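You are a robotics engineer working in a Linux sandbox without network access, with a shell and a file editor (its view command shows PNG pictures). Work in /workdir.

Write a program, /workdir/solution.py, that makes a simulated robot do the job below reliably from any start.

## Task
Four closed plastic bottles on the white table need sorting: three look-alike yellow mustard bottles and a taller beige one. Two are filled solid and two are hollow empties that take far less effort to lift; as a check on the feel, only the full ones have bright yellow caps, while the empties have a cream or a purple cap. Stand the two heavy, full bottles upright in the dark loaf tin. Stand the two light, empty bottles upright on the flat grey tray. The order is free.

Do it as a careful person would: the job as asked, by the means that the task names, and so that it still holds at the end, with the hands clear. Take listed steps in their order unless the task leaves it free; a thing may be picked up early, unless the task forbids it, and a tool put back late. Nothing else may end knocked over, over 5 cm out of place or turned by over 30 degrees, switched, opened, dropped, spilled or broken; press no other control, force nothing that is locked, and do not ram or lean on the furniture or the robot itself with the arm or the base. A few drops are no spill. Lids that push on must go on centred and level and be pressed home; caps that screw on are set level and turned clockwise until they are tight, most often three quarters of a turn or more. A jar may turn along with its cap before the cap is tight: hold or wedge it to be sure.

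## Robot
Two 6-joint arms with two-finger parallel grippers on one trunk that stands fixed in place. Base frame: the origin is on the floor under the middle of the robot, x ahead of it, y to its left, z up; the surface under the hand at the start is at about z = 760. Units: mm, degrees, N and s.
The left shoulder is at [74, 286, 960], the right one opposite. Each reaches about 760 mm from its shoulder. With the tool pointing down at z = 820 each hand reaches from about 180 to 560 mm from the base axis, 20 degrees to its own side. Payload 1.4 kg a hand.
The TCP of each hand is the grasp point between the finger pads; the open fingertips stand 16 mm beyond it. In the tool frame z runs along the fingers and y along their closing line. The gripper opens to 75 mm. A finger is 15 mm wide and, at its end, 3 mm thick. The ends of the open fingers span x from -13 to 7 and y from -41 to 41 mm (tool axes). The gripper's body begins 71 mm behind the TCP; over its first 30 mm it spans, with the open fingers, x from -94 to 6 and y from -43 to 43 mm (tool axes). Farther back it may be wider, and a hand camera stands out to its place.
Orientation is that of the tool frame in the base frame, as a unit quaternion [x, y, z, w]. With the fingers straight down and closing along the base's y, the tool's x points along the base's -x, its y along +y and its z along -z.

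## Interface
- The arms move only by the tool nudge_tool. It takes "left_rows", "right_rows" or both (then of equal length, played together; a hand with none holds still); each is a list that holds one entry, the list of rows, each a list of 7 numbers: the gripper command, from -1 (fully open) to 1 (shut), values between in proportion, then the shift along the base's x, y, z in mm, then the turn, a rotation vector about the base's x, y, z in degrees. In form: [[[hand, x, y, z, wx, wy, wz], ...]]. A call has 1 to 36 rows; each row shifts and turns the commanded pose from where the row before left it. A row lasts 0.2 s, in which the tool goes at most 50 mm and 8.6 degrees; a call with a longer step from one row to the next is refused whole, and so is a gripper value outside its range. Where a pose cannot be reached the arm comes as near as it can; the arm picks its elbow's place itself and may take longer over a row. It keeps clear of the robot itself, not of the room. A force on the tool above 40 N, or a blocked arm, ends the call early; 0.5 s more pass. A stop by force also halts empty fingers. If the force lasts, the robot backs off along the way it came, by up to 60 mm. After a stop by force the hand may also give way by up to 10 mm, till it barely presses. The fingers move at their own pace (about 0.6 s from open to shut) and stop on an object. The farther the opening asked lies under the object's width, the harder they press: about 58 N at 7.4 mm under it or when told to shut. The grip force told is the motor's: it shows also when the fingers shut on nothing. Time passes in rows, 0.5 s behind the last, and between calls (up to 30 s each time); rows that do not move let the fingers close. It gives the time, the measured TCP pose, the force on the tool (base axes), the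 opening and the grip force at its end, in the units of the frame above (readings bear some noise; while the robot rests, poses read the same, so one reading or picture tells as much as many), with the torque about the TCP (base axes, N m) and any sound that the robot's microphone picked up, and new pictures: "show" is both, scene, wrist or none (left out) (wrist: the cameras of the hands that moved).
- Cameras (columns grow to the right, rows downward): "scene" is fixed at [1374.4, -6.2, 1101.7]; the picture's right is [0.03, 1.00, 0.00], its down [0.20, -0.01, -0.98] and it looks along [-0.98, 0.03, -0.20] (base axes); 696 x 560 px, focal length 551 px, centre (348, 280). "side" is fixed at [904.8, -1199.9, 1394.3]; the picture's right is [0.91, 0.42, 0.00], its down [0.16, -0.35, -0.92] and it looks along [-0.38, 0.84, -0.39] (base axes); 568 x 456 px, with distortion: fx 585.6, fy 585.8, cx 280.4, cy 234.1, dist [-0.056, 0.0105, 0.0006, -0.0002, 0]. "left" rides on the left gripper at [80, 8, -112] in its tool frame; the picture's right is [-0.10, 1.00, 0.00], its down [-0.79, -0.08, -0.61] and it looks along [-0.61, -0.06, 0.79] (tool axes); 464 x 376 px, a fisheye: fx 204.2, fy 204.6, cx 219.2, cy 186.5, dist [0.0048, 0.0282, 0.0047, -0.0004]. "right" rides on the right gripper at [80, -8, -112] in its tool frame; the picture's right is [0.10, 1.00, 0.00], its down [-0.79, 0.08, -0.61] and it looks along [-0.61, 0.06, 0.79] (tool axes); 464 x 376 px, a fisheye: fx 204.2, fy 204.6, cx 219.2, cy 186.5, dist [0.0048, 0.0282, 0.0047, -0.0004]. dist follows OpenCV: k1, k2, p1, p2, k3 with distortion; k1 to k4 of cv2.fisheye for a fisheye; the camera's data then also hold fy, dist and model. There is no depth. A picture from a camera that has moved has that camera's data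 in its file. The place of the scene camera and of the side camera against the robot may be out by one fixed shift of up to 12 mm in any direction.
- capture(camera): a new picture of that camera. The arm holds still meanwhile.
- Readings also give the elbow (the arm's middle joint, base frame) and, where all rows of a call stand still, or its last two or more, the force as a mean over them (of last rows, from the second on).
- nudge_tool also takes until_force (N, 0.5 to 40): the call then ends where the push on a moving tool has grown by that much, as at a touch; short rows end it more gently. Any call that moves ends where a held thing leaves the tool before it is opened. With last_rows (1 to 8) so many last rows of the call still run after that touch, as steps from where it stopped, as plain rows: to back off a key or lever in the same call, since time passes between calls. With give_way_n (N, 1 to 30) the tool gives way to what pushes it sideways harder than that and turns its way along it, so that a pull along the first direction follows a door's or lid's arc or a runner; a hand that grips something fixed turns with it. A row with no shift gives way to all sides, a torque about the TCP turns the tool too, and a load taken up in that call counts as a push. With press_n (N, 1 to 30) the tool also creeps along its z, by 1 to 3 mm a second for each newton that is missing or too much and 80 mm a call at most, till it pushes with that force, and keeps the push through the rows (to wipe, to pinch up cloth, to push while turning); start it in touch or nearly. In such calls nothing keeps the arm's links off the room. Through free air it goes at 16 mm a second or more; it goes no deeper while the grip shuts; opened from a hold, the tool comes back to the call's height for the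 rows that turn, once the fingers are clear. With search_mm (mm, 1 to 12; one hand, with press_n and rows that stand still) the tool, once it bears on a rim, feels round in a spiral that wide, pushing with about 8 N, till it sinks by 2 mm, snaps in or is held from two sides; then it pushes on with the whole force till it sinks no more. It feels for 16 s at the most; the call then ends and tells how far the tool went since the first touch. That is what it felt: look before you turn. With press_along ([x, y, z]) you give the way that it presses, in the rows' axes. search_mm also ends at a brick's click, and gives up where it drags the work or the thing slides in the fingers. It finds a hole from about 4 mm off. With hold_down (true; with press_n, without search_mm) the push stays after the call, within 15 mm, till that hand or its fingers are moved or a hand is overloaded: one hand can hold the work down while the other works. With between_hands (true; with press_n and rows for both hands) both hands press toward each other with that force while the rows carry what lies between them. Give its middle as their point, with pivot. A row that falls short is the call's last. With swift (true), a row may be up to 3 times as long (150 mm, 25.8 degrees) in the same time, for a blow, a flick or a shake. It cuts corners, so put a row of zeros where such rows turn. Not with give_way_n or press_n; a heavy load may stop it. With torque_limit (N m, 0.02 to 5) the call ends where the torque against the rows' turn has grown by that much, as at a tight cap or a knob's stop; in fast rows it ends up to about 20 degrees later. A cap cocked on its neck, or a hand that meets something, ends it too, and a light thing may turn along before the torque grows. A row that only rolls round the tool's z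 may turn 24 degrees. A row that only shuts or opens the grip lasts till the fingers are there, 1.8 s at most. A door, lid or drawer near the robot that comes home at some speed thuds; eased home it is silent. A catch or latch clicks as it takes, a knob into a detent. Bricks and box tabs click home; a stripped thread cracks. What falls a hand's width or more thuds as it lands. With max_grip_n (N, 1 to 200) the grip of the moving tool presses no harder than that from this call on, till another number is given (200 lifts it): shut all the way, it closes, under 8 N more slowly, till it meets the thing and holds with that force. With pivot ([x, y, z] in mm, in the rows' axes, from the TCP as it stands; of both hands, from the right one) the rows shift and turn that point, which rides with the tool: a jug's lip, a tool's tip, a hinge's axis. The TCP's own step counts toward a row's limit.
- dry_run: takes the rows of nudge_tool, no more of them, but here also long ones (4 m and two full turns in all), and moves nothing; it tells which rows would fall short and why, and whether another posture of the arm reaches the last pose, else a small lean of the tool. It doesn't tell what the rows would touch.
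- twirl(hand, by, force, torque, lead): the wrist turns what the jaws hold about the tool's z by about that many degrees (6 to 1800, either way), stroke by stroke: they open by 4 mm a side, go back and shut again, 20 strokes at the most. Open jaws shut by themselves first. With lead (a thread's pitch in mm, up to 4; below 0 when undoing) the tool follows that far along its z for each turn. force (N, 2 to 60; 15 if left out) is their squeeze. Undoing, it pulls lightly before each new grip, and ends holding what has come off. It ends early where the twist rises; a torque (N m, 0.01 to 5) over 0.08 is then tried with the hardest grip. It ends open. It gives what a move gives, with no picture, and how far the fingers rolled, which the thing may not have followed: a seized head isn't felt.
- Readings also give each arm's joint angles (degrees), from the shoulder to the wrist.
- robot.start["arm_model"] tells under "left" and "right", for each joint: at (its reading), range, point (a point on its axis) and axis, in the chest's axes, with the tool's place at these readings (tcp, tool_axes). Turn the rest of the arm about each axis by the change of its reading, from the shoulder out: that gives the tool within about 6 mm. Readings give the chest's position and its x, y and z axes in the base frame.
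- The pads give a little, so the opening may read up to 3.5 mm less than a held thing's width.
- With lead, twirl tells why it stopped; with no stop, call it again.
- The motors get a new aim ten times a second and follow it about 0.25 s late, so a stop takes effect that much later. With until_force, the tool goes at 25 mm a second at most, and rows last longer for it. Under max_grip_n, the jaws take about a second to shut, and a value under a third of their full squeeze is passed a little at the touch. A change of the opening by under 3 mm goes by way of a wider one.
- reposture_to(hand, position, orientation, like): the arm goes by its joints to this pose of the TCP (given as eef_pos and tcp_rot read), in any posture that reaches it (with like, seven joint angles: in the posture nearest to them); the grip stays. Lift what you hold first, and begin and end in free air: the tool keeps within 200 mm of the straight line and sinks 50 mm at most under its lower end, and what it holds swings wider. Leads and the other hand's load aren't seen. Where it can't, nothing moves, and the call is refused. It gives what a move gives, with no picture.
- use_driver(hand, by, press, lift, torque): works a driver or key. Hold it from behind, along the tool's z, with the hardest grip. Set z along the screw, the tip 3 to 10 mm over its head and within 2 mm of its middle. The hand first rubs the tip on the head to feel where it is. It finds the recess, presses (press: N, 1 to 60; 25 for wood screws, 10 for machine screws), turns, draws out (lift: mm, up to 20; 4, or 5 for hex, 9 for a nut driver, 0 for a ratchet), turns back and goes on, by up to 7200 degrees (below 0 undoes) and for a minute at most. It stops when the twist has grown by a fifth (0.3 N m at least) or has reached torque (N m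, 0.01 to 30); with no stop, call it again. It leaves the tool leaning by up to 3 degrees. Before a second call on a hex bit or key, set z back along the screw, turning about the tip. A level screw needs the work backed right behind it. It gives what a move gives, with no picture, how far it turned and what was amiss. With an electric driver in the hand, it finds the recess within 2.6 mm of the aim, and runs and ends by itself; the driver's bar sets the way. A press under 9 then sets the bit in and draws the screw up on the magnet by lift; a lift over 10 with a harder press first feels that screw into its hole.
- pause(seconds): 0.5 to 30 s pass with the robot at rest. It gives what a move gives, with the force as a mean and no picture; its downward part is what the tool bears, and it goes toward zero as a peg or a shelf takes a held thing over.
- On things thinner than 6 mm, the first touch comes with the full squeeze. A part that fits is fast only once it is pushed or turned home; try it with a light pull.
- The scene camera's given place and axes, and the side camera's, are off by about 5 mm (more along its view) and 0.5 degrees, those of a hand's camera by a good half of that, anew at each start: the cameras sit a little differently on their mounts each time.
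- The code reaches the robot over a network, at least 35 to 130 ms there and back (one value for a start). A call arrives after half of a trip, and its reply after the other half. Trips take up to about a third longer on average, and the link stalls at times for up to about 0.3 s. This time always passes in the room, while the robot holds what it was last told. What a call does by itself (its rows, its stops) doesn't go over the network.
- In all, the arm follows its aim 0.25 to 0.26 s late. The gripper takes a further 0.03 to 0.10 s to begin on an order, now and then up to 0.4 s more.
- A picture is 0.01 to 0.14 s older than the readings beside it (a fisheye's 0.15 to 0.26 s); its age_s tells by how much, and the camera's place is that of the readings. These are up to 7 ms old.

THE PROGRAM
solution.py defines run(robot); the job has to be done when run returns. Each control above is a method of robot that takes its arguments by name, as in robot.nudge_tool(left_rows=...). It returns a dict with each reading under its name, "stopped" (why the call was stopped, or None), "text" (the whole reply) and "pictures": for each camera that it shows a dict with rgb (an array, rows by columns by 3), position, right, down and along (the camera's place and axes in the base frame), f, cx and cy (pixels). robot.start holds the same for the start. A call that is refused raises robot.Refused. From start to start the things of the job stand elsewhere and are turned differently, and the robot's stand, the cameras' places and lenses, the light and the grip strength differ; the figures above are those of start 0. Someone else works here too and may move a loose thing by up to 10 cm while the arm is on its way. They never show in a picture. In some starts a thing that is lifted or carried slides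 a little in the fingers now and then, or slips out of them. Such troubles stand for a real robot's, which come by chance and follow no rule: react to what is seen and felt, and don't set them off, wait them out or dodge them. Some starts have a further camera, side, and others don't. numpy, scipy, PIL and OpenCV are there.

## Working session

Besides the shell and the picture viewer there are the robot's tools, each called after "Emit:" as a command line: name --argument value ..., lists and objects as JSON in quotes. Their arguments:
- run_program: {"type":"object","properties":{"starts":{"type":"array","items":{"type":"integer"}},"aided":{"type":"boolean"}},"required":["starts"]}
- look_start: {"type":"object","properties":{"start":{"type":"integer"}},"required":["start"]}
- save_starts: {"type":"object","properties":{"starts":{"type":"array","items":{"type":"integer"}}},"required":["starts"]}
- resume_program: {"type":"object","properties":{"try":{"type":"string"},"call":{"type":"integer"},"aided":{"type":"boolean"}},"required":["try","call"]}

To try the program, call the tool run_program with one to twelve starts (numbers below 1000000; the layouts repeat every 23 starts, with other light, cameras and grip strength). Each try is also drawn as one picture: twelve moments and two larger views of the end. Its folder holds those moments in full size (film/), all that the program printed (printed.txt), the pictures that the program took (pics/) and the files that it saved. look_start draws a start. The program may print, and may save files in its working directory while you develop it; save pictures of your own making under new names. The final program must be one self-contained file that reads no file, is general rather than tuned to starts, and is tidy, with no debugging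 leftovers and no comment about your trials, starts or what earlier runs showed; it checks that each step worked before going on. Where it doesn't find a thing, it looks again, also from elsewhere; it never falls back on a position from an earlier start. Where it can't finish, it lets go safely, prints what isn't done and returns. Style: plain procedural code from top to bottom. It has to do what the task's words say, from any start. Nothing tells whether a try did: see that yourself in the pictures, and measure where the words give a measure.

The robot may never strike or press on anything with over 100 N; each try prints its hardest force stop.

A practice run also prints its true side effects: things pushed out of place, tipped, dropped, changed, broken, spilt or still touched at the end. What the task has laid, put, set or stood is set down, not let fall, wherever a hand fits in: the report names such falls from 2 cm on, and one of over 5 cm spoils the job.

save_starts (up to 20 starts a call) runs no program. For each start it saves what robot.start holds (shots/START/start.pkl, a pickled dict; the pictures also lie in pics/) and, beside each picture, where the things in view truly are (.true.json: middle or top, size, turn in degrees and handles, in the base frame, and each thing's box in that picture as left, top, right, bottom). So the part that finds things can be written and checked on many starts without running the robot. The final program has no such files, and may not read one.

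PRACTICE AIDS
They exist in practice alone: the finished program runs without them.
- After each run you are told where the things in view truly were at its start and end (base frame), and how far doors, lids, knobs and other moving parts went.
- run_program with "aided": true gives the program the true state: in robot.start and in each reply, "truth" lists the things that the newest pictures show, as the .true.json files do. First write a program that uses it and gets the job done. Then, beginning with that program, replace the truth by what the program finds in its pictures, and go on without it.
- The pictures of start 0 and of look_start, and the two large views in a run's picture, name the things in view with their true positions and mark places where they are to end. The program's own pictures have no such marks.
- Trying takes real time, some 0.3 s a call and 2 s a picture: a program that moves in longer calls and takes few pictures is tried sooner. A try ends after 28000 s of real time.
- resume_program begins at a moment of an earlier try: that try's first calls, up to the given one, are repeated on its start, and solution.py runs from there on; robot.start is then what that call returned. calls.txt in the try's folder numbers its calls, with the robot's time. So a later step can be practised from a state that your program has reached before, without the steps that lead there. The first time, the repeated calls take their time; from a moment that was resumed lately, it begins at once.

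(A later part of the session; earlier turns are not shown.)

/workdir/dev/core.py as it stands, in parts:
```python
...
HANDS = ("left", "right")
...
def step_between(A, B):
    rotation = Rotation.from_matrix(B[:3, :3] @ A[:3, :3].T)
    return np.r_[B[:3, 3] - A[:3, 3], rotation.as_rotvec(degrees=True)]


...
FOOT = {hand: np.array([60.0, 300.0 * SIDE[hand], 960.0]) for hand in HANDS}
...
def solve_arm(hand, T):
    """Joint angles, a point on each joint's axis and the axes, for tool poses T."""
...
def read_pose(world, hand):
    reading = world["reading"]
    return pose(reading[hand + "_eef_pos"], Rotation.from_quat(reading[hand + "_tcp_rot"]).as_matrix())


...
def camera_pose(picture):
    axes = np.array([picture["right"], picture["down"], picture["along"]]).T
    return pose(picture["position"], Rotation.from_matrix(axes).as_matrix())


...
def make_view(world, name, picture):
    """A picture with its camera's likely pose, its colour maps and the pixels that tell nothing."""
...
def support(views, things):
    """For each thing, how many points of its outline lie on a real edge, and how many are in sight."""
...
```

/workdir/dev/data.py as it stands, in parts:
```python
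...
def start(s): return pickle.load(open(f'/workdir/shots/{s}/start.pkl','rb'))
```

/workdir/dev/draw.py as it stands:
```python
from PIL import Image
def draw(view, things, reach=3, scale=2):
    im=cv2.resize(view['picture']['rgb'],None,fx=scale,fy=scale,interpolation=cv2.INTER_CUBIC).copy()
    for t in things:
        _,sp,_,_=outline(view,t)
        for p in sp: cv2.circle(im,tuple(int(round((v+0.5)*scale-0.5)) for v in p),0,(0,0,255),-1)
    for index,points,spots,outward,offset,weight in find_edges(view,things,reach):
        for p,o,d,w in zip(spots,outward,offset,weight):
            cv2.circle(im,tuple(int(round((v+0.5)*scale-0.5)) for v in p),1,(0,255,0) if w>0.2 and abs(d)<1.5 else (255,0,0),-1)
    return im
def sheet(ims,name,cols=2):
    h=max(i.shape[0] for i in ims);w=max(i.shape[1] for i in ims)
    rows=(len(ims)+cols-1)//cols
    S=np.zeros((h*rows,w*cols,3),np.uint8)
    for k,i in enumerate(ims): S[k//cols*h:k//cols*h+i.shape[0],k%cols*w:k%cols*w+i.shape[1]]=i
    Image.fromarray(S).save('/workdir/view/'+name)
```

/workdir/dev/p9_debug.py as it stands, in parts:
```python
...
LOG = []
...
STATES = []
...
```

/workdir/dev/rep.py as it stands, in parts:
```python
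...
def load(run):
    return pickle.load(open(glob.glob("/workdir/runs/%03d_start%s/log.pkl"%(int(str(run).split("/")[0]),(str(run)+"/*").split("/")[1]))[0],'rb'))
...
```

```bash
cd /workdir/runs; awk '/> survey/,/> pick_up  right.*1[0-9][0-9]s/' 009_start13/debug.txt | head -110 | cut -c1-330
```

```text
> survey  [0s]
      #1 t2 l g-1 n5 d[  0.    0.   40.4  -0.5 -13.8  -0. ] p[301.4, 254.7, 1051.8] F[-0.19, 0.72, -1.56] op 74.9  
      #2 t3 r g-1 n6 d[ 0.   0.  42.6 -6.2 -7.8  0.2] p[316.8, 18.5, 1051.0] F[3.47, 2.39, -1.25] op 74.9  
      #3 t5 l g-1 n6 d[ 48.6 -64.6  78.1  -1.1 -15.1  -9.9] p[351.1, 191.5, 1133.5] F[-1.75, 1.45, -2.28] op 74.9  
      #5 t8 l g-1 n9 d[-21.1 188.5  -3.5  -0.   -0.8  -5.1] p[329.7, 378.0, 1129.8] F[-3.11, -1.78, -5.66] op 74.9  
   mount [-1.9 -2.1  0.7]
      #7 t10 r g-1 n10 d[  33.4 -208.5   78.9   -5.8   -9.9    9.1] p[345.0, -178.0, 1124.2] FNone op 74.9  ['right hand out of reach, approached as far as the arm can: row 8 (row 8: joint 4 at its end (1 is at the shoulder); short by 30.0 mm and 2.0 degrees)']
      #9 t12 r g-1 n9 d[ -15.  -202.     5.8    3.3   -1.6    7.7] p[325.2, -395.7, 1127.1] F[-1.53, 1.65, -4.89] op 74.9  
   mount [-1.3  0.  -3.1]
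   caps [0.16, 0.63, 0.19]
   look #12 left,left,right,right,scene,side tray(452,-200,0.0;102,0.0)584/727 tin(515,577,0.0;140,0.0)211/262 tall(513,75,-0.0;76,0.0)352/399 mustF(420,158,-0.0;106,0.0)287/314 must(667,141,-0.0;75,0.0)214/228 mustF(567,230,-0.0;120,0.0)221/263
         left err [-5.5  6.4 -1.4  2.5  0.4 -2.4] tool [ 345.6  197.9 1132.1  -12.3    2.2   28.3]
         left err [-6.2  1.9 -2.   0.8  0.4 -2.5] tool [ 323.5  379.9 1127.8  -17.1    1.2   29.1]
         right err [ -4.7 -15.7 -19.3  -3.2   8.8   2. ] tool [ 340.3 -193.7 1104.9    9.9   -4.7   18.5]
         right err [-10.9  13.7  -7.8   4.7   7.6   1.5] tool [ 314.3 -382.  1119.3   16.6    2.3   22.8]
         TRUTH clean([517,73,881],-106,0) honey([669,138,840],75,0) loaf([518,573,795],140,0) mild([424,155,840],105,0) musta([570,227,840],-59,0) objec([455,-202,771],-78,0)
> choose_transfer  [55s]
< choose_transfer [right tall(513,75,-0.0;76,0.0) [  2.   -1.6 236.8 -38.5   0.   56. ]]
> pick_up  right tall(513,75,-0.0;76,0.0) [  2.   -1.6 236.8 -38.5   0.   56. ] [97s]
> travel  right [ 514.6   76.9 1061.8   37.3    0.    56. ] [97s]
      #13 t35 r g-1 n21 d[199.7 460.4 -54.7   8.8 -32.4  19.6] p[510.2, 69.6, 1076.9] F[-5.91, -5.99, -4.27] op 74.9  
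      #14 t36 r g-1 n3 d[14.7 -4.9 -4.5 -0.7 -3.2 -2.2] p[523.0, 65.4, 1076.4] F[-1.36, -1.39, 1.42] op 74.9  
      #15 t38 r g-1 n3 d[ 1.9 -0.7 -4.  -0.2 -0.7  0.5] p[527.1, 67.1, 1071.7] F[2.67, 2.39, 3.43] op 74.9  
      #16 t39 r g-1 n3 d[-2.2 -2.4  0.7 -0.4  0.5  0.3] p[526.8, 66.1, 1072.2] F[6.07, 5.78, 4.51] op 74.9  
      #17 t40 r g-1 n3 d[-1.9 -1.4  0.2 -0.5  0.6  0. ] p[525.1, 64.9, 1071.5] F[-0.57, 0.02, -0.5] op 74.9  
< travel True
> heft  right [113s]
      #18 t42 r g-1 n7 d[ 0.  0. 18.  0.  0.  0.] p[521.1, 60.7, 1086.9] F[-5.31, -4.37, -3.36] op 74.9  
      #19 t44 r g-1 n7 d[  0.   0. -18.   0.   0.   0.] p[524.9, 64.3, 1071.4] F[3.9, 3.77, 3.63] op 74.9  
< heft -0.14
   look #23 scene,right,left,side tray(452,-200,0.0;102,0.0)304/328 tin(514,577,0.0;140,0.0)121/208 tall(513,75,-0.0;77,0.0)188/301 mustF(421,158,-0.0;107,0.0)114/176 must(667,141,-0.0;75,0.0)125/180 mustF(567,230,-0.0;120,0.0)132/219
         TRUTH clean([517,73,881],-106,0) honey([669,138,840],75,0) loaf([518,573,795],140,0) mild([424,155,840],105,0) musta([570,227,840],-59,0) objec([455,-202,771],-78,0)
> home_in  right tall(513,75,0.0;77,0.0) [  2.   -1.6 236.8 -38.5   0.   56. ] [30 0] [120s]
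      #24 t47 r g-1 n5 d[  2.1   1.1 -22.1  -0.6  -4.7   0.5] p[531.9, 68.9, 1073.1] F[4.99, 3.66, 5.31] op 74.8  
      #25 t48 r g-1 n5 d[ -4.9  -3.5 -23.8  -3.5   2.8   0.2] p[530.9, 69.1, 1071.2] F[-1.82, -2.32, 4.03] op 74.8  
      #26 t50 r g-1 n5 d[ -3.9  -3.7 -21.9  -2.8   2.6  -0.1] p[530.4, 69.7, 1069.4] F[-3.44, -4.05, 5.95] op 74.8  
      #27 t51 r g-1 n5 d[ -3.4  -4.3 -20.1  -2.5   2.5   0.1] p[533.8, 70.7, 1068.3] F[-3.56, -3.42, 8.43] op 74.7  
   caps [0.21, 0.64, 0.21]
   look #31 right,scene,left,side tray(451,-200,0.0;102,0.0)309/328 tin(514,577,0.0;140,0.0)122/204 tall(516,76,0.0;77,0.0)183/310 mustF(420,158,0.0;107,0.0)112/173 must(667,141,-0.0;75,0.0)126/185 mustF(567,230,-0.0;120,0.0)131/217
         TRUTH clean([520,74,882],-106,2) honey([669,138,840],75,0) loaf([518,573,795],140,0) mild([424,155,840],105,0) musta([570,227,840],-59,0) objec([455,-202,771],-78,0)
      #32 t56 r g-1 n7 d[ -7.4  -1.2 -41.8  -0.1   2.2  -0.8] p[547.5, 79.1, 1081.1] F[0.19, -0.89, 11.96] op 75.2 STOP stopped in row 7 (right hand): the arm was blocked (hand on something outside); the commanded pose is now the measured one 
< home_in False
> let_go  right [135s]
      #33 t57 r g-1 n5 d[0. 0. 0. 0. 0. 0.] p[545.6, 78.1, 1076.5] F[0.08, 0.07, 1.09] op 75.2  
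      #34 t60 r g-1 n8 d[ 0.  0. 70.  0. -0.  0.] p[542.8, 76.2, 1139.3] F[-5.87, -5.41, -4.2] op 75.2  
< pick_up False
   look #38 scene,right,left,side tray(452,-200,0.0;102,0.0)304/328 tin(514,577,0.0;140,0.0)125/210 tall(514,76,-0.0;78,0.0)189/239 mustF(421,158,0.0;107,0.0)111/127 must(667,141,-0.0;75,0.0)124/165 mustF(567,230,-0.0;120,0.0)126/189
         TRUTH clean([517,73,881],-106,0) honey([669,138,840],75,0) loaf([518,573,795],140,0) mild([424,155,840],105,0) musta([570,227,840],-59,0) objec([455,-202,771],-78,0)
> choose_transfer  [147s]
< choose_transfer [right tall(514,76,0.0;78,0.0) [  2.   -1.5 237.  -36.9   0.   54.4]]
> pick_up  right tall(514,76,0.0;78,0.0) [  2.   -1.5 237.  -36.9   0.   54.4] [192s]
```

View /workdir/runs/009_start13/film.png

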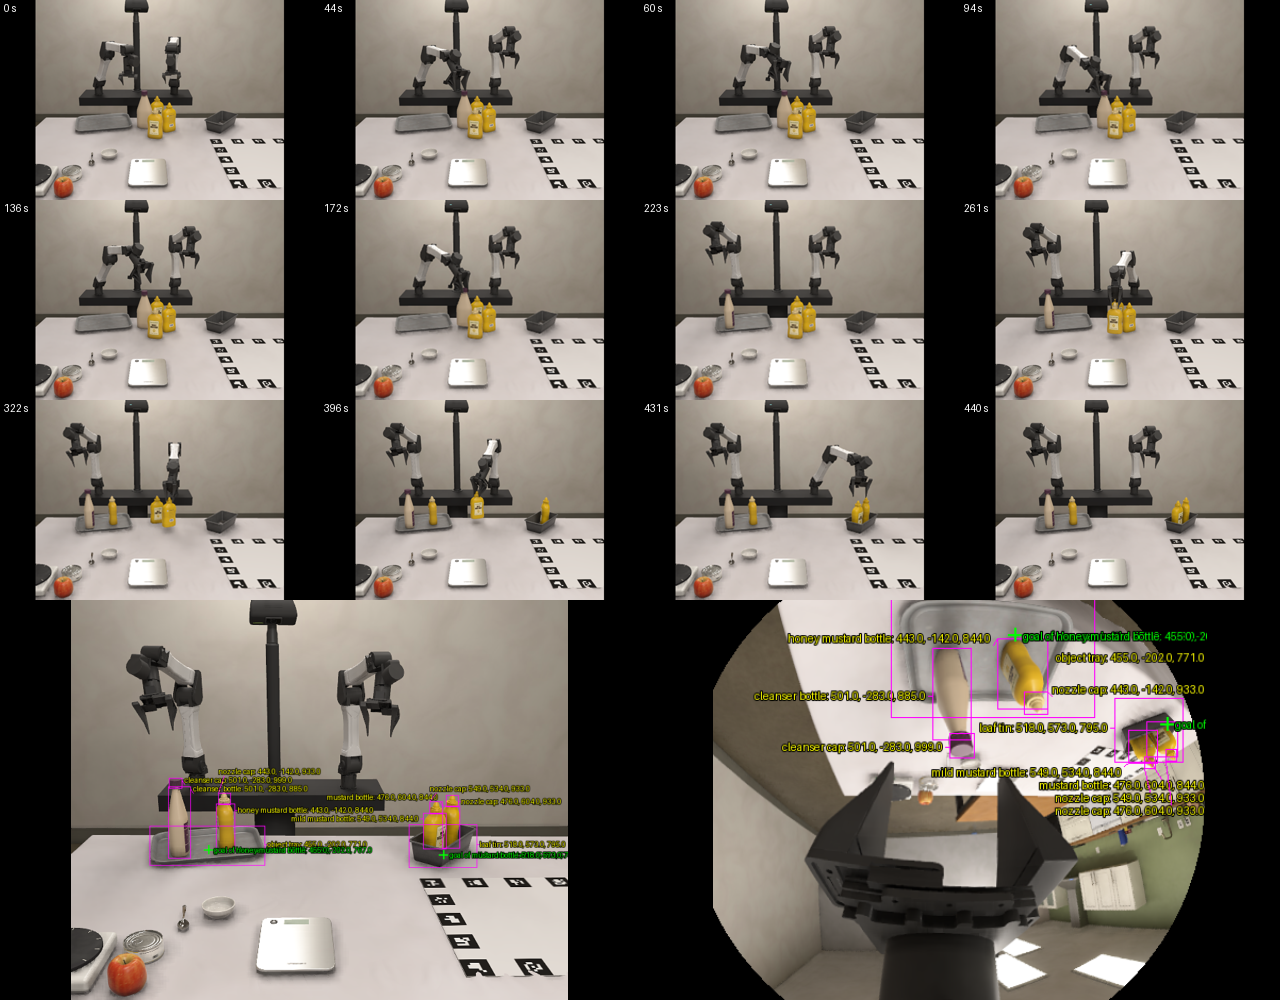

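```bash
cd /workdir/dev; python3 rep.py 9/13 23:right,side 31:right,side; awk '/> survey/,0' ../runs/009_start13/debug.txt | sed -n 62,125p | cut -c1-300
```

```text
< heft 0.76
   look #49 scene,right,left,side tray(452,-200,0.0;102,0.0)307/328 tin(515,577,0.0;140,0.0)122/205 tall(514,76,-0.0;79,0.0)199/302 mustF(422,158,0.0;108,0.0)121/188 must(667,141,-0.0;75,0.0)122/186 mustF(567,230,-0.0;120,0.0)126/208
         TRUTH clean([517,73,881],-106,0) honey([669,138,840],75,0) loaf([518,573,795],140,0) mild([424,155,840],105,0) musta([570,227,840],-59,0) objec([455,-202,771],-78,0)
> home_in  right tall(514,76,0.0;79,0.0) [  2.   -1.5 237.  -36.9   0.   54.4] [30 0] [211s]
      #50 t86 r g-1 n6 d[ -1.1  17.8 -20.5  -0.3  -5.4   3. ] p[528.2, 83.0, 1075.7] F[5.65, 4.43, 2.17] op 75.2  
      #51 t87 r g-1 n3 d[-2.5  1.7 -1.3 -0.6  0.3  0.4] p[525.2, 86.3, 1075.0] F[2.33, 1.85, 0.43] op 75.2  
      #52 t88 r g-1 n3 d[ 0.5 -1.6 -0.6 -0.4  0.2 -0.1] p[525.2, 85.7, 1074.2] F[1.59, 1.17, -0.26] op 75.2  
   caps [0.22, 0.61, 0.21]
   look #56 right,scene,left,side tray(452,-200,0.0;102,0.1)310/328 tin(515,577,0.0;140,0.0)131/208 tall(514,76,-0.0;79,0.0)196/313 mustF(422,158,0.0;108,0.0)120/200 must(667,141,-0.0;76,0.0)125/191 mustF(568,230,-0.0;120,0.0)125/214
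         TRUTH clean([517,73,881],-106,0) honey([669,138,840],75,0) loaf([518,573,795],140,0) mild([424,155,840],105,0) musta([570,227,840],-59,0) objec([455,-202,771],-78,0)
      #57 t91 r g-1 n5 d[ -0.3  -1.5 -29.5   3.8   1.9   0.6] p[521.2, 84.4, 1048.3] F[1.7, 1.98, 0.57] op 75.2  
      #58 t93 r g-1 n3 d[ 3.7 -0.2 -3.6  0.5  0.3 -0.3] p[523.8, 82.7, 1048.9] F[-0.23, 0.51, 1.45] op 75.2  
      #59 t94 r g-1 n3 d[ 1.1  1.5 -4.2 -0.1  0.5  0.1] p[523.8, 83.4, 1047.9] F[-4.32, -2.54, -0.89] op 75.2  
      #60 t95 r g-1 n3 d[ 1.1  0.8 -3.2 -0.4  0.4 -0.2] p[525.5, 85.0, 1043.6] F[-4.91, -4.35, -1.43] op 75.2  
   RELOCATE tall(516,75,0.0;79,0.0) 166/317 -> tall(516,75,0.0;74,0.0)
   RELOCATE mustF(422,158,0.0;108,0.0) 118/221 -> mustF(421,158,0.0;-73,0.0)
   RELOCATE tall(517,75,0.0;78,0.0) 165/315 -> tall(517,75,0.0;79,0.0)
   caps [0.21, 0.64, 0.2]
   look #64 right,scene,left,side tray(452,-200,0.0;102,0.1)308/329 tin(515,577,0.0;140,0.0)135/208 tall(517,75,0.0;81,0.0)166/316 mustF(422,158,0.0;-73,0.0)120/216 must(667,141,-0.0;75,0.0)128/165 mustF(568,230,-0.0;120,0.0)133/223
         TRUTH clean([519,73,882],-106,1) honey([669,138,840],75,0) loaf([518,573,795],140,0) mild([424,155,840],105,0) musta([570,227,840],-59,0) objec([455,-202,771],-78,0)
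      #65 t113 r g-1 n8 d[-3.   2.5  7.2  3.   0.6  9.9] p[524.3, 88.0, 1045.0] F[0.08, 0.74, 0.17] op 75.2  
      #66 t114 r g-1 n3 d[-1.8 -0.5  5.8  0.2 -1.   0.4] p[524.7, 88.7, 1044.9] F[4.25, 3.94, -0.07] op 75.2  
      #67 t116 r g-1 n3 d[-2.2 -1.2  5.9  0.2 -0.3 -0. ] p[523.6, 87.9, 1050.6] F[2.83, 2.75, -1.23] op 75.2  
   RELOCATE tall(516,75,0.0;81,0.0) 152/295 -> tall(514,76,0.0;84,0.0)
   RELOCATE tall(515,76,-0.0;80,0.0) 161/308 -> tall(512,75,0.0;69,0.0)
   caps [0.18, 0.62, 0.18]
   look #71 right,scene,left,side tray(452,-200,0.0;102,0.1)306/329 tin(515,577,0.0;140,0.0)152/202 tall(514,76,0.0;83,0.0)190/295 mustF(421,158,-0.0;-75,0.0)168/208 must(667,141,-0.0;75,0.0)186/200 mustF(568,230,-0.0;120,0.0)153/190
         TRUTH clean([517,73,882],-106,0) honey([669,138,840],75,0) loaf([518,573,795],140,0) mild([424,155,840],105,0) musta([570,227,840],-59,0) objec([455,-202,771],-78,0)
      #72 t129 r g-1 n6 d[-13.7   5.5  -3.9  -3.7   6.7  -1.6] p[507.3, 89.0, 1057.7] F[-5.44, -5.94, -3.34] op 75.2  
      #73 t130 r g-1 n4 d[  2.6   4.4 -11.   -0.6   1.1  -0.4] p[509.9, 93.6, 1047.1] F[-4.01, -4.41, -1.36] op 75.2  
   look #74 right tray(452,-200,0.0;102,0.1)0/0 tin(516,577,0.0;140,0.0)39/41 tall(514,78,0.0;75,0.0)75/133 mustF(420,155,-0.0;-75,0.0)89/93 must(666,142,-0.0;75,0.0)64/69 mustF(566,230,-0.0;120,0.0)42/49
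         right err [ 11.8 -20.  -45.1  -7.1   7.7   2.3] tool [ 521.7   73.6 1002.    46.8   -0.8   54.6]
         TRUTH clean([517,73,881],-106,0) honey([669,138,840],75,0) loaf([518,573,795],140,0) mild([424,155,840],105,0) musta([570,227,840],-59,0) objec([455,-202,771],-78,0)
      #75 t132 r g-1 n7 d[-2.   7.2 -4.7  0.5  0.7 -8.3] p[508.9, 99.8, 1043.1] F[-3.73, -4.81, -2.06] op 75.2  
   look #76 right tray(452,-200,0.0;102,0.1)0/0 tin(516,577,0.0;140,0.0)41/44 tall(515,78,0.0;74,0.0)101/145 mustF(420,156,0.0;-75,0.0)81/84 must(665,141,-0.0;75,0.0)47/52 mustF(566,230,-0.0;120,0.0)64/66
         right err [ 12.9 -20.9 -45.5  -7.6   7.7   2.5] tool [521.8  78.9 997.6  38.8  -1.7  54. ]
         TRUTH clean([517,73,881],-106,0) honey([669,138,840],75,0) loaf([518,573,795],140,0) mild([424,155,840],105,0) musta([570,227,840],-59,0) objec([455,-202,771],-78,0)
< home_in False
> let_go  right [344s]
      #77 t134 r g-1 n5 d[0. 0. 0. 0. 0. 0.] p[508.9, 99.9, 1043.1] F[-2.92, -3.82, -1.2] op 75.2  
      #78 t136 r g-1 n8 d[ 0.  0. 70. -0. -0.  0.] p[507.6, 100.3, 1115.1] F[-5.31, -5.8, -4.15] op 75.2  
< pick_up False
   look #82 scene,right,left,side tray(452,-200,0.0;102,0.1)307/328 tin(515,577,0.0;140,0.0)164/210 tall(514,76,-0.0;74,0.0)236/284 mustF(421,158,0.0;-74,0.0)151/167 must(667,141,-0.0;75,0.0)168/177 mustF(568,230,-0.0;120,0.0)175/210
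         TRUTH clean([517,73,881],-106,0) honey([669,138,840],75,0) loaf([518,573,795],140,0) mild([424,155,840],105,0) musta([570,227,840],-59,0) objec([455,-202,771],-78,0)
> choose_transfer  [352s]
< choose_transfer [right tall(514,76,0.0;74,0.0) [  2.   -1.4 236.5 -34.8   0.   57.5]]
> pick_up  right tall(514,76,0.0;74,0.0) [  2.   -1.4 236.5 -34.8   0.   57.5] [377s]
> travel  right [ 515.9   77.1 1061.5   38.8    0.    57.5] [377s]
      #83 t149 r g-1 n5 d[-6.7 -5.4 -7.9  3.4 -1.4 -0.2] p[503.0, 97.5, 1094.9] F[5.48, 5.17, 2.32] op 75.2  
      #84 t150 r g-1 n3 d[-2.1 -2.6 12.3  1.5 -1.   0.4] p[499.9, 95.8, 1107.3] F[5.15, 5.59, 2.89] op 75.2  
< travel True
> heft  right [386s]
      #85 t152 r g-1 n7 d[ 0.  0. 18.  0.  0.  0.] p[498.7, 94.3, 1135.3] F[-3.85, -2.82, -2.79] op 75.2  
      #86 t154 r g-1 n7 d[  0.   0. -18.   0.   0.   0.] p[500.8, 95.3, 1106.7] F[4.66, 4.76, 2.79] op 75.2  
< heft -0.00
   look #90 scene,right,left,side tray(452,-200,0.0;102,0.1)305/328 tin(515,577,0.0;140,0.0)163/209 tall(514,75,-0.0;73,0.0)248/291 mustF(421,158,0.0;-74,0.0)156/171 must(667,141,-0.0;75,0.0)164/172 mustF(568,230,0.0;120,0.0)184/212
         TRUTH clean([517,73,881],-106,0) honey([669,138,840],75,0) loaf([518,573,795],140,0) mild([424,155,840],105,0) musta([570,227,840],-59,0) objec([455,-202,771],-78,0)
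> home_in  right tall(514,75,0.0;73,0.0) [  2.   -1.4 236.5 -34.8   0.   57.5] [30 0] [392s]
      #91 t157 r g-1 n6 d[  1.1  -1.4 -33.5  -0.2  -0.4   0.1] p[501.7, 95.9, 1072.5] F[3.93, 4.39, 1.91] op 75.2  
      #92 t158 r g-1 n3 d[ 0.2 -2.   0.7 -0.3 -0.2  0.2] p[501.8, 93.8, 1073.4] F[4.53, 5.85, 1.83] op 75.2  
   look #93 right tray(452,-200,0.0;102,0.1)0/0 tin(515,576,0.0;140,0.0)40/43 tall(514,75,-0.0;75,0.0)91/121 mustF(421,160,0.0;-73,0.0)55/61 must(668,141,0.0;76,0.0)43/49 mustF(568,230,0.0;121,0.0)62/69
         right err [ 14.  -17.6 -46.3  -7.9   8.    2.9] tool [ 515.8   76.2 1027.1   38.8    0.3   57.4]
         TRUTH clean([517,73,881],-106,0) honey([669,138,840],75,0) loaf([518,573,795],140,0) mild([424,155,840],105,0) musta([570,227,840],-59,0) objec([455,-202,771],-78,0)
      #94 t160 r g-1 n6 d[ -0.1   0.1 -30.7  -0.1  -0.3   1. ] p[501.5, 91.5, 1043.0] F[1.04, 2.12, -0.12] op 75.2  
```

View /workdir/view/a.png

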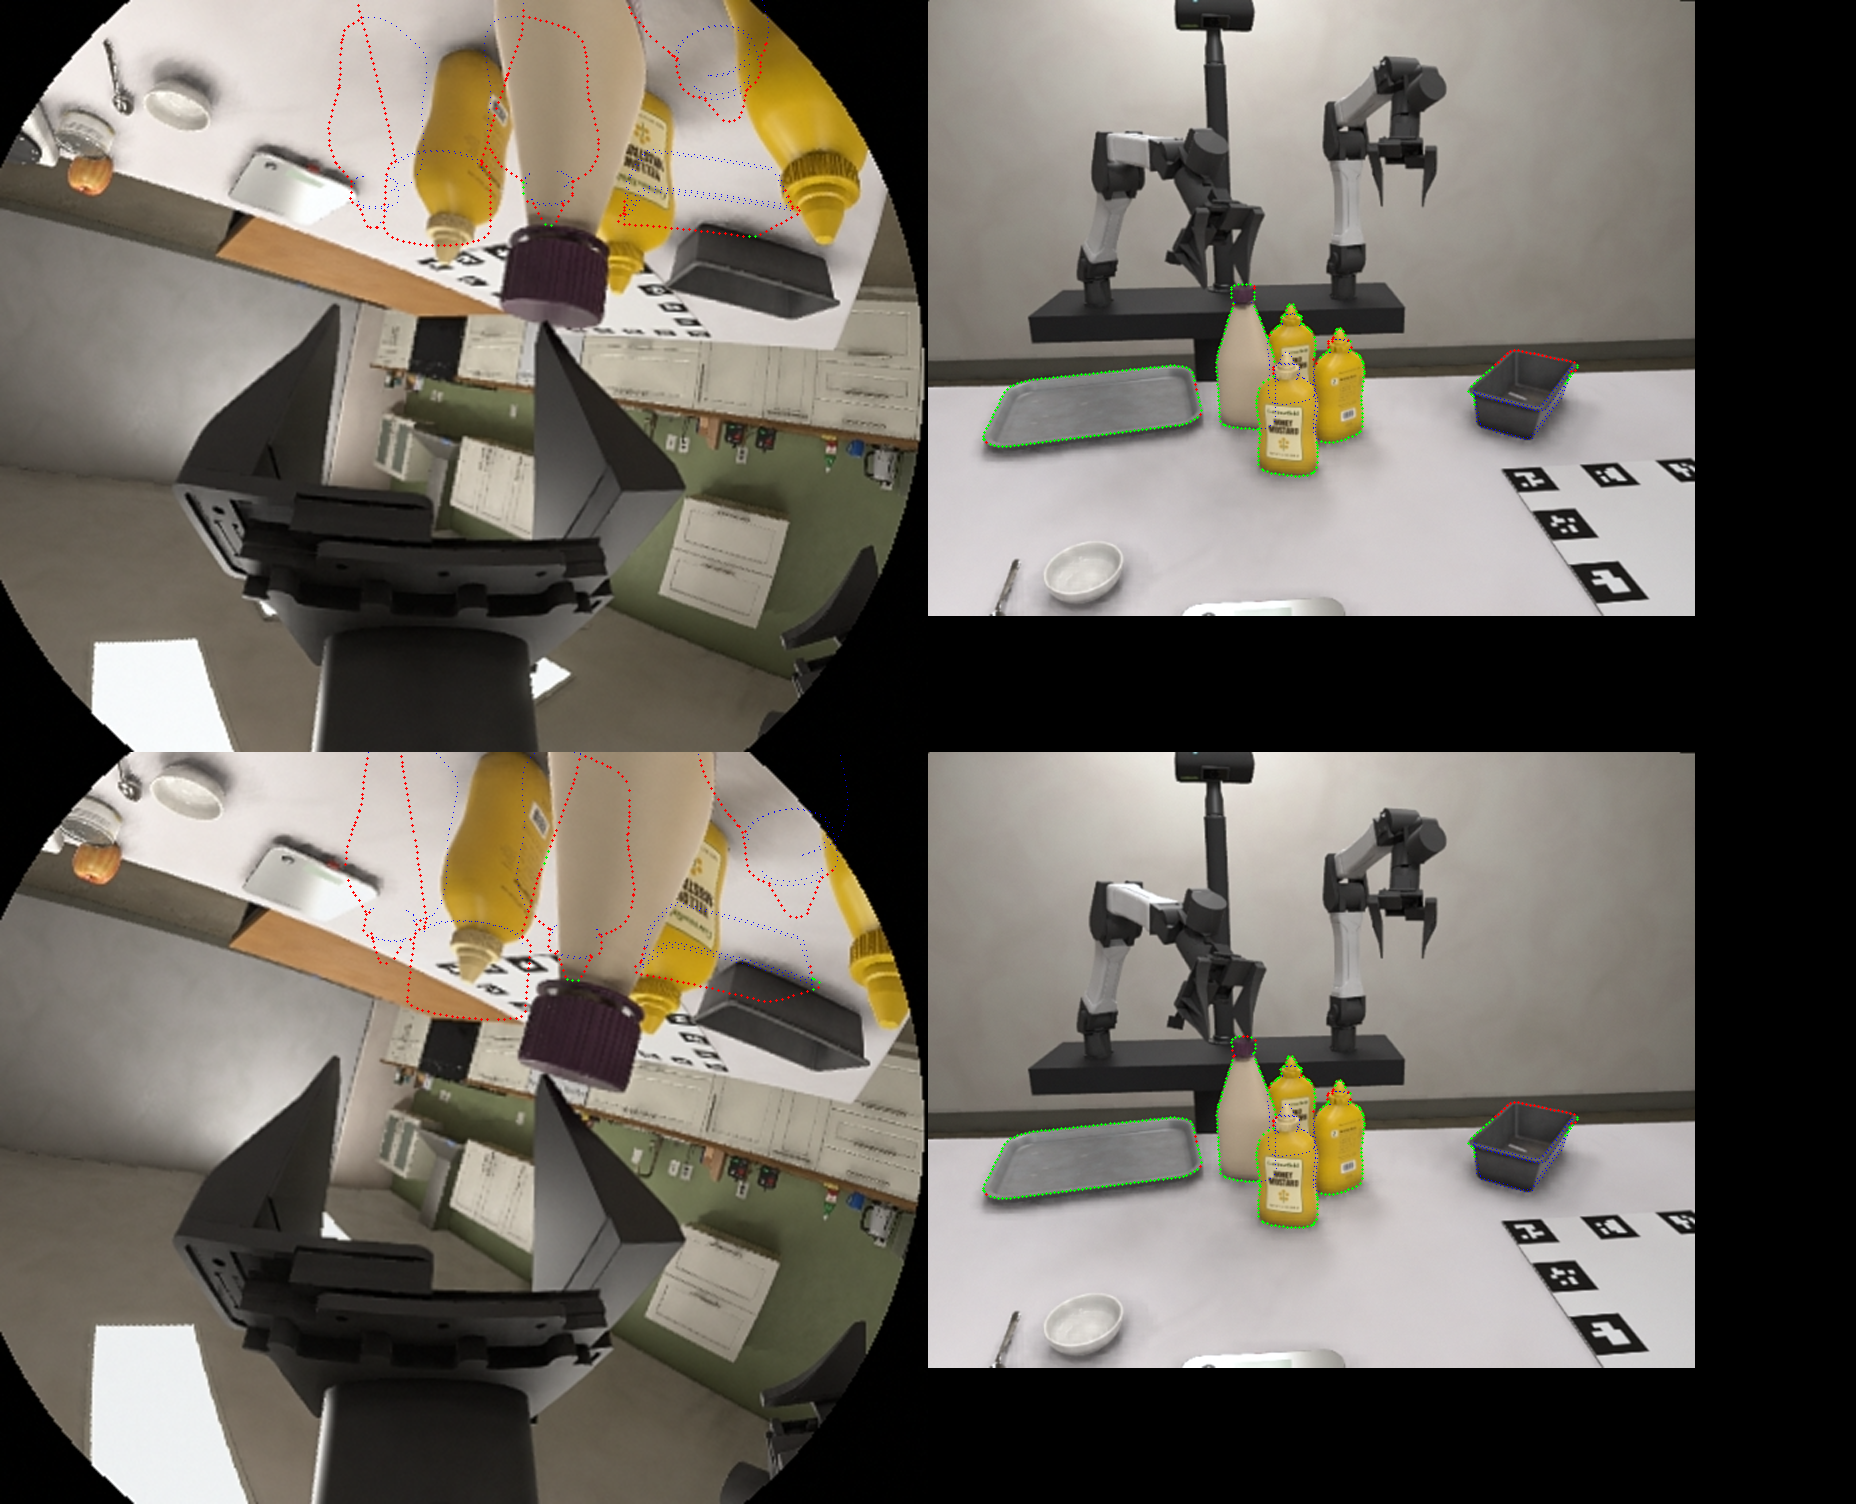

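```bash
cd /workdir/dev; cat > t12.py <<'E'
exec(open('rep.py').read().split("if __name__")[0])
out={}
for r in ['8/%d'%s for s in range(8)]+['9/%d'%s for s in range(8,20)]:
    L=load(r);start,LOG,STATES=L;rows=[]
    for n,things,vs,cams in STATES:
        idx=[i for i in range(n) if LOG[i][0]=='capture'][-len(vs):]
        for i,v in zip(idx,vs):
            h=v['name']
            if h not in HANDS: continue
            w={k:dict(c) for k,c in cams.items()}
            w['reading']=([start]+[e[2] for e in LOG[:i] if e[0]!='capture'])[-1]
            read=read_pose(w,h)
            if rows and any(x['hand']==h and norm(step_between(x['read'],read))<1.5 for x in rows): continue
            view=make_view(w,h,LOG[i][2]['pictures'][h]);view['pose']=v['pose']
            hit,cnt=support([view],things)
            free=[k for k,t in enumerate(things) if t['doubt'][2]<1]
            rows.append(dict(n=n,hand=h,read=read,cam=v['pose'],guess=v['guess'],mount=cams[h]['mount'],mount0=inv(read_pose({'reading':start},h))@camera_pose(start['pictures'][h]),load=cams[h]['load'],hit=hit[free].sum(),cnt=cnt[free].sum(),q=np.array(w['reading'][h+'_joint angles']),F=w['reading'].get(h+'_mean force')))
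    out[r]=rows
    print(r,len(rows),flush=True)
pickle.dump(out,open('errs.pkl','wb'))
E
time python3 t12.py
```

```text
8/0 44
8/1 49
8/2 50
8/3 47
8/4 48
8/5 49
8/6 58
8/7 52
9/8 46
9/9 82
9/10 50
9/11 53
9/12 49
9/13 58
9/14 53
9/15 59
9/16 49
9/17 52
9/18 59
9/19 52
real	0m53.166s
user	0m49.643s
sys	0m1.711s
```

```bash
cd /workdir/dev; cat > t13.py <<'E'
exec(open('rep.py').read().split("if __name__")[0])
D=pickle.load(open('errs.pkl','rb'))
def jac(hand,T):
    _,p,a=solve_arm(hand,T)
    return np.r_[np.radians(np.cross(a,T[:3,3]-p)).T,a.T]
if __name__=='__main__':
  for r in sys.argv[1:]:
    for h in HANDS:
        print(r,h)
        for x in D[r]:
            if x['hand']!=h: continue
            e=step_between(x['read'],x['cam']@inv(x['mount']))
            print(x['n'],f"{x['hit']:.0f}/{x['cnt']:.0f}",x['load'],'e',e,'dq',np.linalg.solve(jac(h,x['read']),e),'q',x['q'].round())
E
python3 t13.py 9/13
```

```text
9/13 left
12 319/370 0.0 e [-5.5  6.4 -1.4  2.5  0.4 -2.4] dq [-0.1 -0.7  0.7  1.  -0.8  3. ] q [22.  1.  0. 69. 82. 96. 11.]
12 307/348 0.0 e [-6.2  1.9 -2.   0.8  0.4 -2.5] dq [ 0.7 -0.7  0.9  0.8  0.5  3.4] q [-21.  -4.   0.  74.  85.  74. -32.]
151 93/99 0.0 e [-2.   6.  -5.1  3.2 -0.  -0.4] dq [-0.1 -0.5  1.8 -1.  -1.3  2.9] q [ 18.  41.   0.  64.  16. 103.  10.]
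154 0/0 0.0 e [-1.9  5.9 -5.3  3.2 -0.1 -0.4] dq [-0.1 -0.3  1.5 -0.9 -1.3  2.9] q [ 17.  42.   0.  70.   9. 100.  10.]
156 0/0 0.0 e [-1.9  5.9 -5.3  3.2 -0.1 -0.4] dq [-0.1 -0.2  1.3 -0.8 -1.3  2.9] q [ 17.  43.   0.  74.   3. 101.  10.]
174 49/60 0.5 e [ 0.5  4.2 -9.6  3.2 -2.1 -0.7] dq [-0.4  0.3  0.2  1.3 -1.7  3.5] q [45. 30.  0. 85.  7. 71. -7.]
176 65/76 0.5 e [ 0.7  3.8 -9.9  3.2 -2.2 -0.7] dq [-0.4  0.4  0.1  1.2 -1.7  3.6] q [45. 32.  0. 89.  0. 72. -6.]
180 78/86 0.0 e [ 0.1  5.  -9.8  3.1 -2.4 -0.7] dq [-0.4  0.1  0.7  0.8 -1.6  3.7] q [45. 33.  0. 91. -4. 72. -6.]
186 212/267 0.0 e [-0.4  3.7 -8.9  3.6 -1.8 -0.9] dq [-0.5  0.5 -0.6  2.4 -1.8  3.6] q [45. 31.  0. 82. 10. 72. -6.]
194 94/121 0.0 e [-1.1  2.8 -3.9  2.6  0.4 -3.1] dq [ 0.3  0.6 -0.8  1.5  1.   4.1] q [ 5. 19.  0. 91. 19. 80. -4.]
197 118/160 0.0 e [-0.   5.  -3.6  2.7  0.6 -1.9] dq [ 0.3  0.7 -1.   1.6  0.   3.4] q [ 6. 20.  0. 97. 12. 83. -4.]
199 122/192 0.0 e [ 0.5  4.8 -3.6  2.8  1.3 -1.8] dq [ 0.2  1.1 -2.   3.  -0.2  3.3] q [  6.  22.   0. 102.   5.  82.  -4.]
210 19/32 4.4 e [-1.3  4.4 -4.5  2.8  1.5 -2.8] dq [ 0.4  1.1 -1.9  3.2  0.9  4.1] q [ 6. 20.  0. 97. 12. 82. -4.]
216 36/41 4.4 e [-1.7 -0.8 -7.4  0.2  3.  -2.2] dq [-0.   1.2 -1.5  2.5  0.5  2.8] q [-36.  19.   0.  84.  25.  90.   3.]
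221 34/41 4.4 e [ -0.6   1.2 -10.1   0.4   2.5  -1.2] dq [-0.1  1.4 -0.6  1.  -0.3  2.1] q [-37.  20.   0.  86.  23.  90.   2.]
226 39/46 4.4 e [ -0.3   2.8 -11.1  -0.1   2.4  -1.1] dq [ 0.2  1.9 -1.4  1.5  0.1  1.9] q [-37.  20.   0.  95.  14.  88.   1.]
231 42/48 4.4 e [ -1.6   5.7 -10.9  -0.4   2.   -0.8] dq [ 0.7  2.  -1.4  1.3  0.6  1.7] q [-37.  20.   0. 100.   7.  89.   0.]
233 51/61 4.4 e [-3.1  0.2 -8.5  0.4  2.5 -2. ] dq [ 0.2  0.9 -0.4  1.3  0.6  2.7] q [-36.  20.   0. 101.   7.  90.   1.]
237 39/52 4.4 e [-1.8 -0.1 -8.6  0.3  2.7 -2. ] dq [ 0.   1.2 -1.1  1.9  0.4  2.7] q [-37.  22.   0.  98.   9.  90.   2.]
241 55/65 0.0 e [-1.5 -0.7 -6.9  0.5  2.4 -2.3] dq [-0.   0.9 -0.8  1.6  0.6  2.9] q [-37.  23.   0.  99.   7.  90.   1.]
247 111/144 0.0 e [-1.4  1.1 -7.7  0.   2.7 -2. ] dq [ 0.2  1.5 -1.7  2.3  0.7  2.6] q [-37.  21.   0.  88.  20.  90.   2.]
256 256/329 0.0 e [-4.4  4.3 -2.9  2.8 -0.3 -2. ] dq [-0.2 -0.5  0.3  1.4 -0.6  3.3] q [ 18.  -6.   0. 115.  25.  78. -10.]
258 289/356 0.0 e [-3.1  3.8 -3.   2.8 -0.1 -2. ] dq [-0.3 -0.  -0.2  1.7 -0.7  3.2] q [ 17.  -3.   0. 121.  16.  77.  -9.]
260 289/366 0.0 e [-2.4  5.2 -2.8  2.8  0.  -1.6] dq [-0.   0.  -0.3  1.9 -0.8  3.1] q [ 18.  -1.   0. 127.   9.  77.  -9.]
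270 191/230 4.4 e [-3.3  5.6 -4.3  3.  -0.1 -1.7] dq [-0.1 -0.1  0.1  1.5 -0.8  3.2] q [ 18.  -3.   0. 121.  16.  77.  -9.]
276 34/39 4.4 e [-2.3  0.4 -4.7  0.8  1.5 -1.2] dq [-0.1  1.2 -1.8  2.5 -0.4  2. ] q [-32.  38.   0.  51.  51.  62. -25.]
279 72/74 4.4 e [-1.4 -1.2 -6.5  0.9  1.6 -1.3] dq [-0.3  0.9 -1.   1.9 -0.6  2.1] q [-33.  34.   0.  62.  42.  61. -25.]
282 99/108 4.4 e [-1.  -0.6 -7.5  0.9  1.1 -1.1] dq [-0.2  0.6 -0.   0.7 -0.5  1.8] q [-33.  32.   0.  73.  32.  61. -24.]
285 110/140 4.4 e [-3.   0.2 -7.5  1.3  0.7 -1.2] dq [-0.  -0.   1.2 -0.4 -0.3  2.1] q [-33.  32.   0.  79.  26.  63. -23.]
288 101/122 4.4 e [-2.8  0.5 -6.8  1.3  0.8 -1.1] dq [-0.   0.1  0.8 -0.  -0.4  2. ] q [-32.  34.   0.  77.  27.  64. -23.]
292 116/154 0.0 e [-1.9  1.1 -4.7  0.4  1.  -1.2] dq [ 0.2  0.8 -0.8  1.4  0.2  1.7] q [-32.  35.   0.  79.  26.  64. -23.]
298 184/194 0.0 e [-1.8  0.2 -6.   1.   1.2 -2.2] dq [ 0.   1.  -1.1  1.8  0.4  2.9] q [-32.  34.   0.  65.  39.  64. -23.]
305 292/349 0.0 e [-6.6  2.8 -1.8  0.7  0.5 -2.5] dq [ 1.  -0.5  0.6  1.2  0.8  3.7] q [-22.  -4.   0.  73.  84.  73. -30.]
9/13 right
12 287/376 0.0 e [ -4.7 -15.7 -19.3  -3.2   8.8   2. ] dq [-3.5  4.4 -2.2  6.3 -3.5 -4.5] q [ 27.   2.   0.  69.  83. 102.  16.]
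12 275/335 0.0 e [-10.9  13.7  -7.8   4.7   7.6   1.5] dq [ 0.8  4.7 -5.   9.2 -1.5  0. ] q [-23.  -5.   0.  76.  84.  76. -36.]
23 7/311 0.0 e [-13.2  11.8 -21.4   1.6  12.1   5. ] dq [ -1.5   5.2 -10.3  14.1 -10.1   4.9] q [ 41.  30.   0.  65.  23. 100.  -0.]
31 11/319 0.0 e [ -7.8   8.  -30.   -1.4  12.6   6.6] dq [ -2.1   4.7  -9.8  16.3 -10.7   3.7] q [ 42.  28.   0.  75.   8. 102.  -4.]
38 5/152 0.0 e [ -8.2  13.3 -32.1  -2.3  12.9   8.9] dq [ -2.1   5.9 -12.5  18.6 -12.4   3.8] q [ 41.  29.   0.  63.  14. 102.  -2.]
49 16/314 0.0 e [-14.5  -6.4 -46.3  -0.4  18.8   5.7] dq [ -3.8   5.1 -10.4  21.  -13.7   7.2] q [ 41.  28.   0.  66.  20. 101.  -3.]
56 28/357 0.0 e [ -7.4  -9.8 -47.4  -5.8  17.3   4.6] dq [ -3.2   4.9 -11.6  24.1  -9.9   4.6] q [ 43.  28.   0.  76.   6. 101.  -7.]
64 37/396 0.0 e [ -5.3 -12.8 -53.2  -7.5  16.5  -3.2] dq [ -0.9   5.5 -11.3  24.    0.4   6. ] q [42. 28.  0. 83. -2. 98. -4.]
71 217/366 0.0 e [ 12.  -12.6 -49.6  -7.2   8.1   1.5] dq [-2.5  5.6 -6.3 11.6 -3.7 -1.8] q [39. 27.  0. 84. -3. 85. -5.]
74 309/385 0.0 e [ 11.8 -20.  -45.1  -7.1   7.7   2.3] dq [-3.4  5.4 -6.2 11.3 -5.1 -2.7] q [41. 29.  0. 76. 10. 87. -3.]
76 334/391 0.0 e [ 12.9 -20.9 -45.5  -7.6   7.7   2.5] dq [-3.6  5.2 -6.  11.2 -5.5 -2.8] q [43. 30.  0. 75. 11. 97.  3.]
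82 222/271 0.0 e [ 14.  -20.5 -44.9  -7.8   7.6   2.7] dq [-3.6  6.2 -8.  12.3 -5.5 -3.1] q [44. 32.  0. 55. 28. 97.  3.]
90 236/275 0.0 e [ 14.  -16.8 -46.8  -7.9   7.6   2.8] dq [-3.5  5.7 -6.5 11.5 -5.6 -2.8] q [43. 26.  0. 68. 17. 96.  5.]
93 291/343 0.0 e [ 14.  -17.6 -46.3  -7.9   8.    2.9] dq [-3.6  5.5 -6.5 12.  -6.  -2.8] q [43. 25.  0. 78.  9. 96.  4.]
98 309/383 0.0 e [ 16.4 -18.  -46.9  -7.7   7.8   2.7] dq [-3.9  5.6 -6.4 11.6 -6.  -2.7] q [43. 25.  0. 84.  2. 95.  3.]
100 323/388 0.0 e [ 17.2 -18.7 -47.   -7.8   7.7   2.6] dq [-3.9  5.6 -6.3 11.3 -6.  -2.8] q [44. 26.  0. 83.  3. 97.  4.]
102 329/398 0.0 e [ 17.1 -18.7 -47.4  -7.8   7.6   2.6] dq [-3.9  5.5 -6.1 11.1 -5.9 -2.8] q [44. 26.  0. 83.  3. 98.  5.]
114 202/215 0.5 e [ 16.1 -20.2 -46.6  -8.    7.7   2.8] dq [-4.   5.3 -5.9 11.3 -6.1 -2.9] q [44. 26.  0. 78.  9. 98.  5.]
120 0/0 0.5 e [  2.8  -4.5 -40.6  -3.8   9.9   5.5] dq [-2.4  3.1  0.4  3.4 -6.8 -5.6] q [ 19.  -1.   0. 105.  14. 132.  21.]
124 11/14 0.5 e [  0.6  -3.  -40.4  -3.2   9.    5.3] dq [-2.1  3.5  0.6  2.4 -6.  -5.4] q [ 13.  -7.   0. 113.  13. 123.  25.]
127 7/7 0.5 e [  2.3  -5.2 -40.9  -3.3   9.4   4.6] dq [-2.6  3.6  0.3  3.1 -6.2 -4.7] q [ 17.  -8.   0. 116.  10. 128.  24.]
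131 14/14 0.0 e [  2.2  -7.5 -40.4  -2.5   9.2   3.7] dq [-3.   3.8 -0.1  3.7 -6.1 -3.5] q [ 17.  -9.   0. 120.   5. 128.  24.]
137 66/80 0.0 e [  7.8  -7.1 -41.   -3.6   9.5   6.4] dq [-3.8  3.2  1.   1.8 -8.8 -6.7] q [ 17.  -8.   0. 105.  20. 128.  24.]
151 315/398 0.0 e [-13.6  13.2 -17.5   4.4   7.4   1.5] dq [ 0.5  2.6 -1.2  7.1 -1.7 -0.1] q [-22.  -4.   0.  67.  84.  71. -22.]
247 314/391 0.0 e [-10.7  15.7 -12.4   4.3   8.    1.5] dq [ 1.6  4.4 -4.6  9.  -0.7  0.6] q [-22.  -4.   0.  67.  84.  71. -21.]
```

```bash
cd /workdir/dev; cat > t14.py <<'E'
exec(open('t13.py').read().split("if __name__=='__main__':\n  for")[0])
from scipy.optimize import minimize
def twist(point,axis,at): return np.r_[np.radians(np.cross(axis,at-point)),axis]
def feats(x):
    h,T=x['hand'],x['read'];q,p,a=solve_arm(h,T);at=T[:3,3]
    J=np.array([twist(p[j],a[j],at) for j in range(6)]).T
    F={}
    F['bshift']=np.r_[np.eye(3),np.zeros((3,3))]
    F['btilt']=np.array([twist(FOOT[h],e,at) for e in np.eye(3)[:2]]).T
    for j in range(6):
        F['off%d'%j]=J[:,[j]]
    q0=np.array([0,20,80,0,0,0]);qr=np.radians(q-q0)
    F['gain012']=J[:,:3]*qr[:3];F['gain345']=J[:,3:]*qr[3:]
    F['harm']=np.c_[J*np.sin(qr),J*(np.cos(qr)-1)]
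    F['harm2']=np.c_[J*np.sin(2*qr),J*(np.cos(2*qr)-1)]
    com=at+T[:3,:3]@[-35,0,-115]
    tau=-np.cross(a,com-p)[:,2]/100
    F['grav12']=(J*tau)[:,1:3];F['grav345']=(J*tau)[:,3:]
    tl=-np.cross(a,at-p)[:,2]/100*x['load']/4.4
    F['load']=J*tl
    F['tshift']=np.r_[T[:3,:3],np.zeros((3,3))]
    cam=(T@x['mount'])[:3,3]
    F['trot']=np.array([twist(cam,e,at) for e in T[:3,:3].T]).T
    # axis misalignments
    mis=[]
    for j in range(1,6):
        u=np.cross(a[j],a[j-1]) if j in(1,4,5) else (p[j]-p[j-1])/norm(p[j]-p[j-1])
        u=u/norm(u);mis+=[twist(p[j],u,at),twist(p[j],np.cross(a[j],u),at)]
    F['mis']=np.array(mis).T
    F['len']=np.array([np.r_[(p[j]-p[j-1])/norm(p[j]-p[j-1]),0,0,0] for j in(2,3,4)]).T
    return F,J
sets=[]
for r,rows in D.items():
    for h in HANDS:
        xs=[x for x in rows if x['hand']==h and x['hit']>120 and x['hit']>0.66*x['cnt']]
        keep=[]
        for x in xs:
            if not any(norm(step_between(x['read'],y['read'])*[1,1,1,3,3,3])<50 for y in keep): keep.append(x)
        if len(keep)<3: continue
        for x in keep:
            x['e']=step_between(x['read'],x['cam']@inv(x['mount']));x['F'],x['J']=feats(x)
            cam=(x['read']@x['mount'])[:3,3];d=x['read'][:3,3]-cam
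            # noise map: camera shift and turn about a point 150 ahead of camera
            piv=cam+200*(x['read']@x['mount'])[:3,2]
            x['N']=np.c_[np.r_[np.eye(3),np.zeros((3,3))],np.array([twist(piv,e,x['read'][:3,3]) for e in np.eye(3)]).T]
        sets.append((r,h,keep))
names=list(sets[0][2][0]['F'])
from scipy.linalg import block_diag,cho_factor,cho_solve
def build(keep):
    Ks=[]
    for n in names:
        A=np.concatenate([x['F'][n] for x in keep]);Ks.append(A@A.T)
    Ks.append(block_diag(*[x['N'][:,:3]@x['N'][:,:3].T for x in keep]))
    Ks.append(block_diag(*[x['N'][:,3:]@x['N'][:,3:].T for x in keep]))
    Ks.append(block_diag(*[x['J'][:,:3]@x['J'][:,:3].T for x in keep]))
    Ks.append(block_diag(*[x['J'][:,3:]@x['J'][:,3:].T for x in keep]))
    return np.array(Ks),np.concatenate([x['e'] for x in keep])
B=[build(k) for _,_,k in sets]
allnames=names+['nshift','nrot','nq012','nq345']
def nll(l):
    s=np.exp(2*l);f=0;g=np.zeros(len(l))
    for Ks,y in B:
        K=np.tensordot(s,Ks,1);Ki=inv(K);al=Ki@y
        f+=0.5*y@al+0.5*np.linalg.slogdet(K)[1]
        g+=s*np.tensordot(Ks,Ki-np.outer(al,al),2)
    return f,g
if __name__=='__main__':
    print(len(sets),sum(len(k) for _,_,k in sets))
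    r=minimize(nll,np.zeros(len(allnames)),jac=True,method='L-BFGS-B',bounds=[(-5,3)]*len(allnames))
    print(r.fun,{n:round(float(np.exp(v)),2) for n,v in zip(allnames,r.x)})
    s=np.exp(2*r.x)
    E=[];E0=[]
    for (run,h,keep),(Ks,y) in zip(sets,B):
        K=np.tensordot(s,Ks,1)
        for k in range(2,len(keep)):
            pred=K[6*k:6*k+6,:6*k]@np.linalg.solve(K[:6*k,:6*k],y[:6*k])
            x,xp=keep[k],keep[k-1]
            old=step_between(x['read'],x['read']@inv(xp['read'])@xp['cam']@inv(xp['mount']))
            E.append([k,norm((pred-x['e'])[:3]),norm((pred-x['e'])[3:]),norm((old-x['e'])[:3]),norm((old-x['e'])[3:])])
    E=np.array(E)
    for sel in (E[:,0]==2,E[:,0]>2): print(np.percentile(E[sel][:,1:],[50,90,100],axis=0))
E
time python3 t14.py
```

```text
40 278
863.4721497091743 {'bshift': 5.96, 'btilt': 0.67, 'off0': 0.5, 'off1': 0.27, 'off2': 0.01, 'off3': 2.46, 'off4': 1.17, 'off5': 2.29, 'gain012': 0.01, 'gain345': 0.13, 'harm': 0.01, 'harm2': 0.07, 'grav12': 0.14, 'grav345': 0.63, 'load': 0.03, 'tshift': 2.78, 'trot': 0.19, 'mis': 0.14, 'len': 0.01, 'nshift': 1.17, 'nrot': 0.23, 'nq012': 0.01, 'nq345': 0.01}
[[ 3.5  0.5  7.8  1.7]
 [ 7.1  0.9 13.7  3.4]
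 [13.1  1.3 52.7  6.5]]
[[ 2.1  0.4  3.7  0.8]
 [ 4.7  0.9 10.6  2.7]
 [12.3  2.4 44.9  7.9]]
real	0m5.485s
user	0m5.121s
sys	0m0.210s
```

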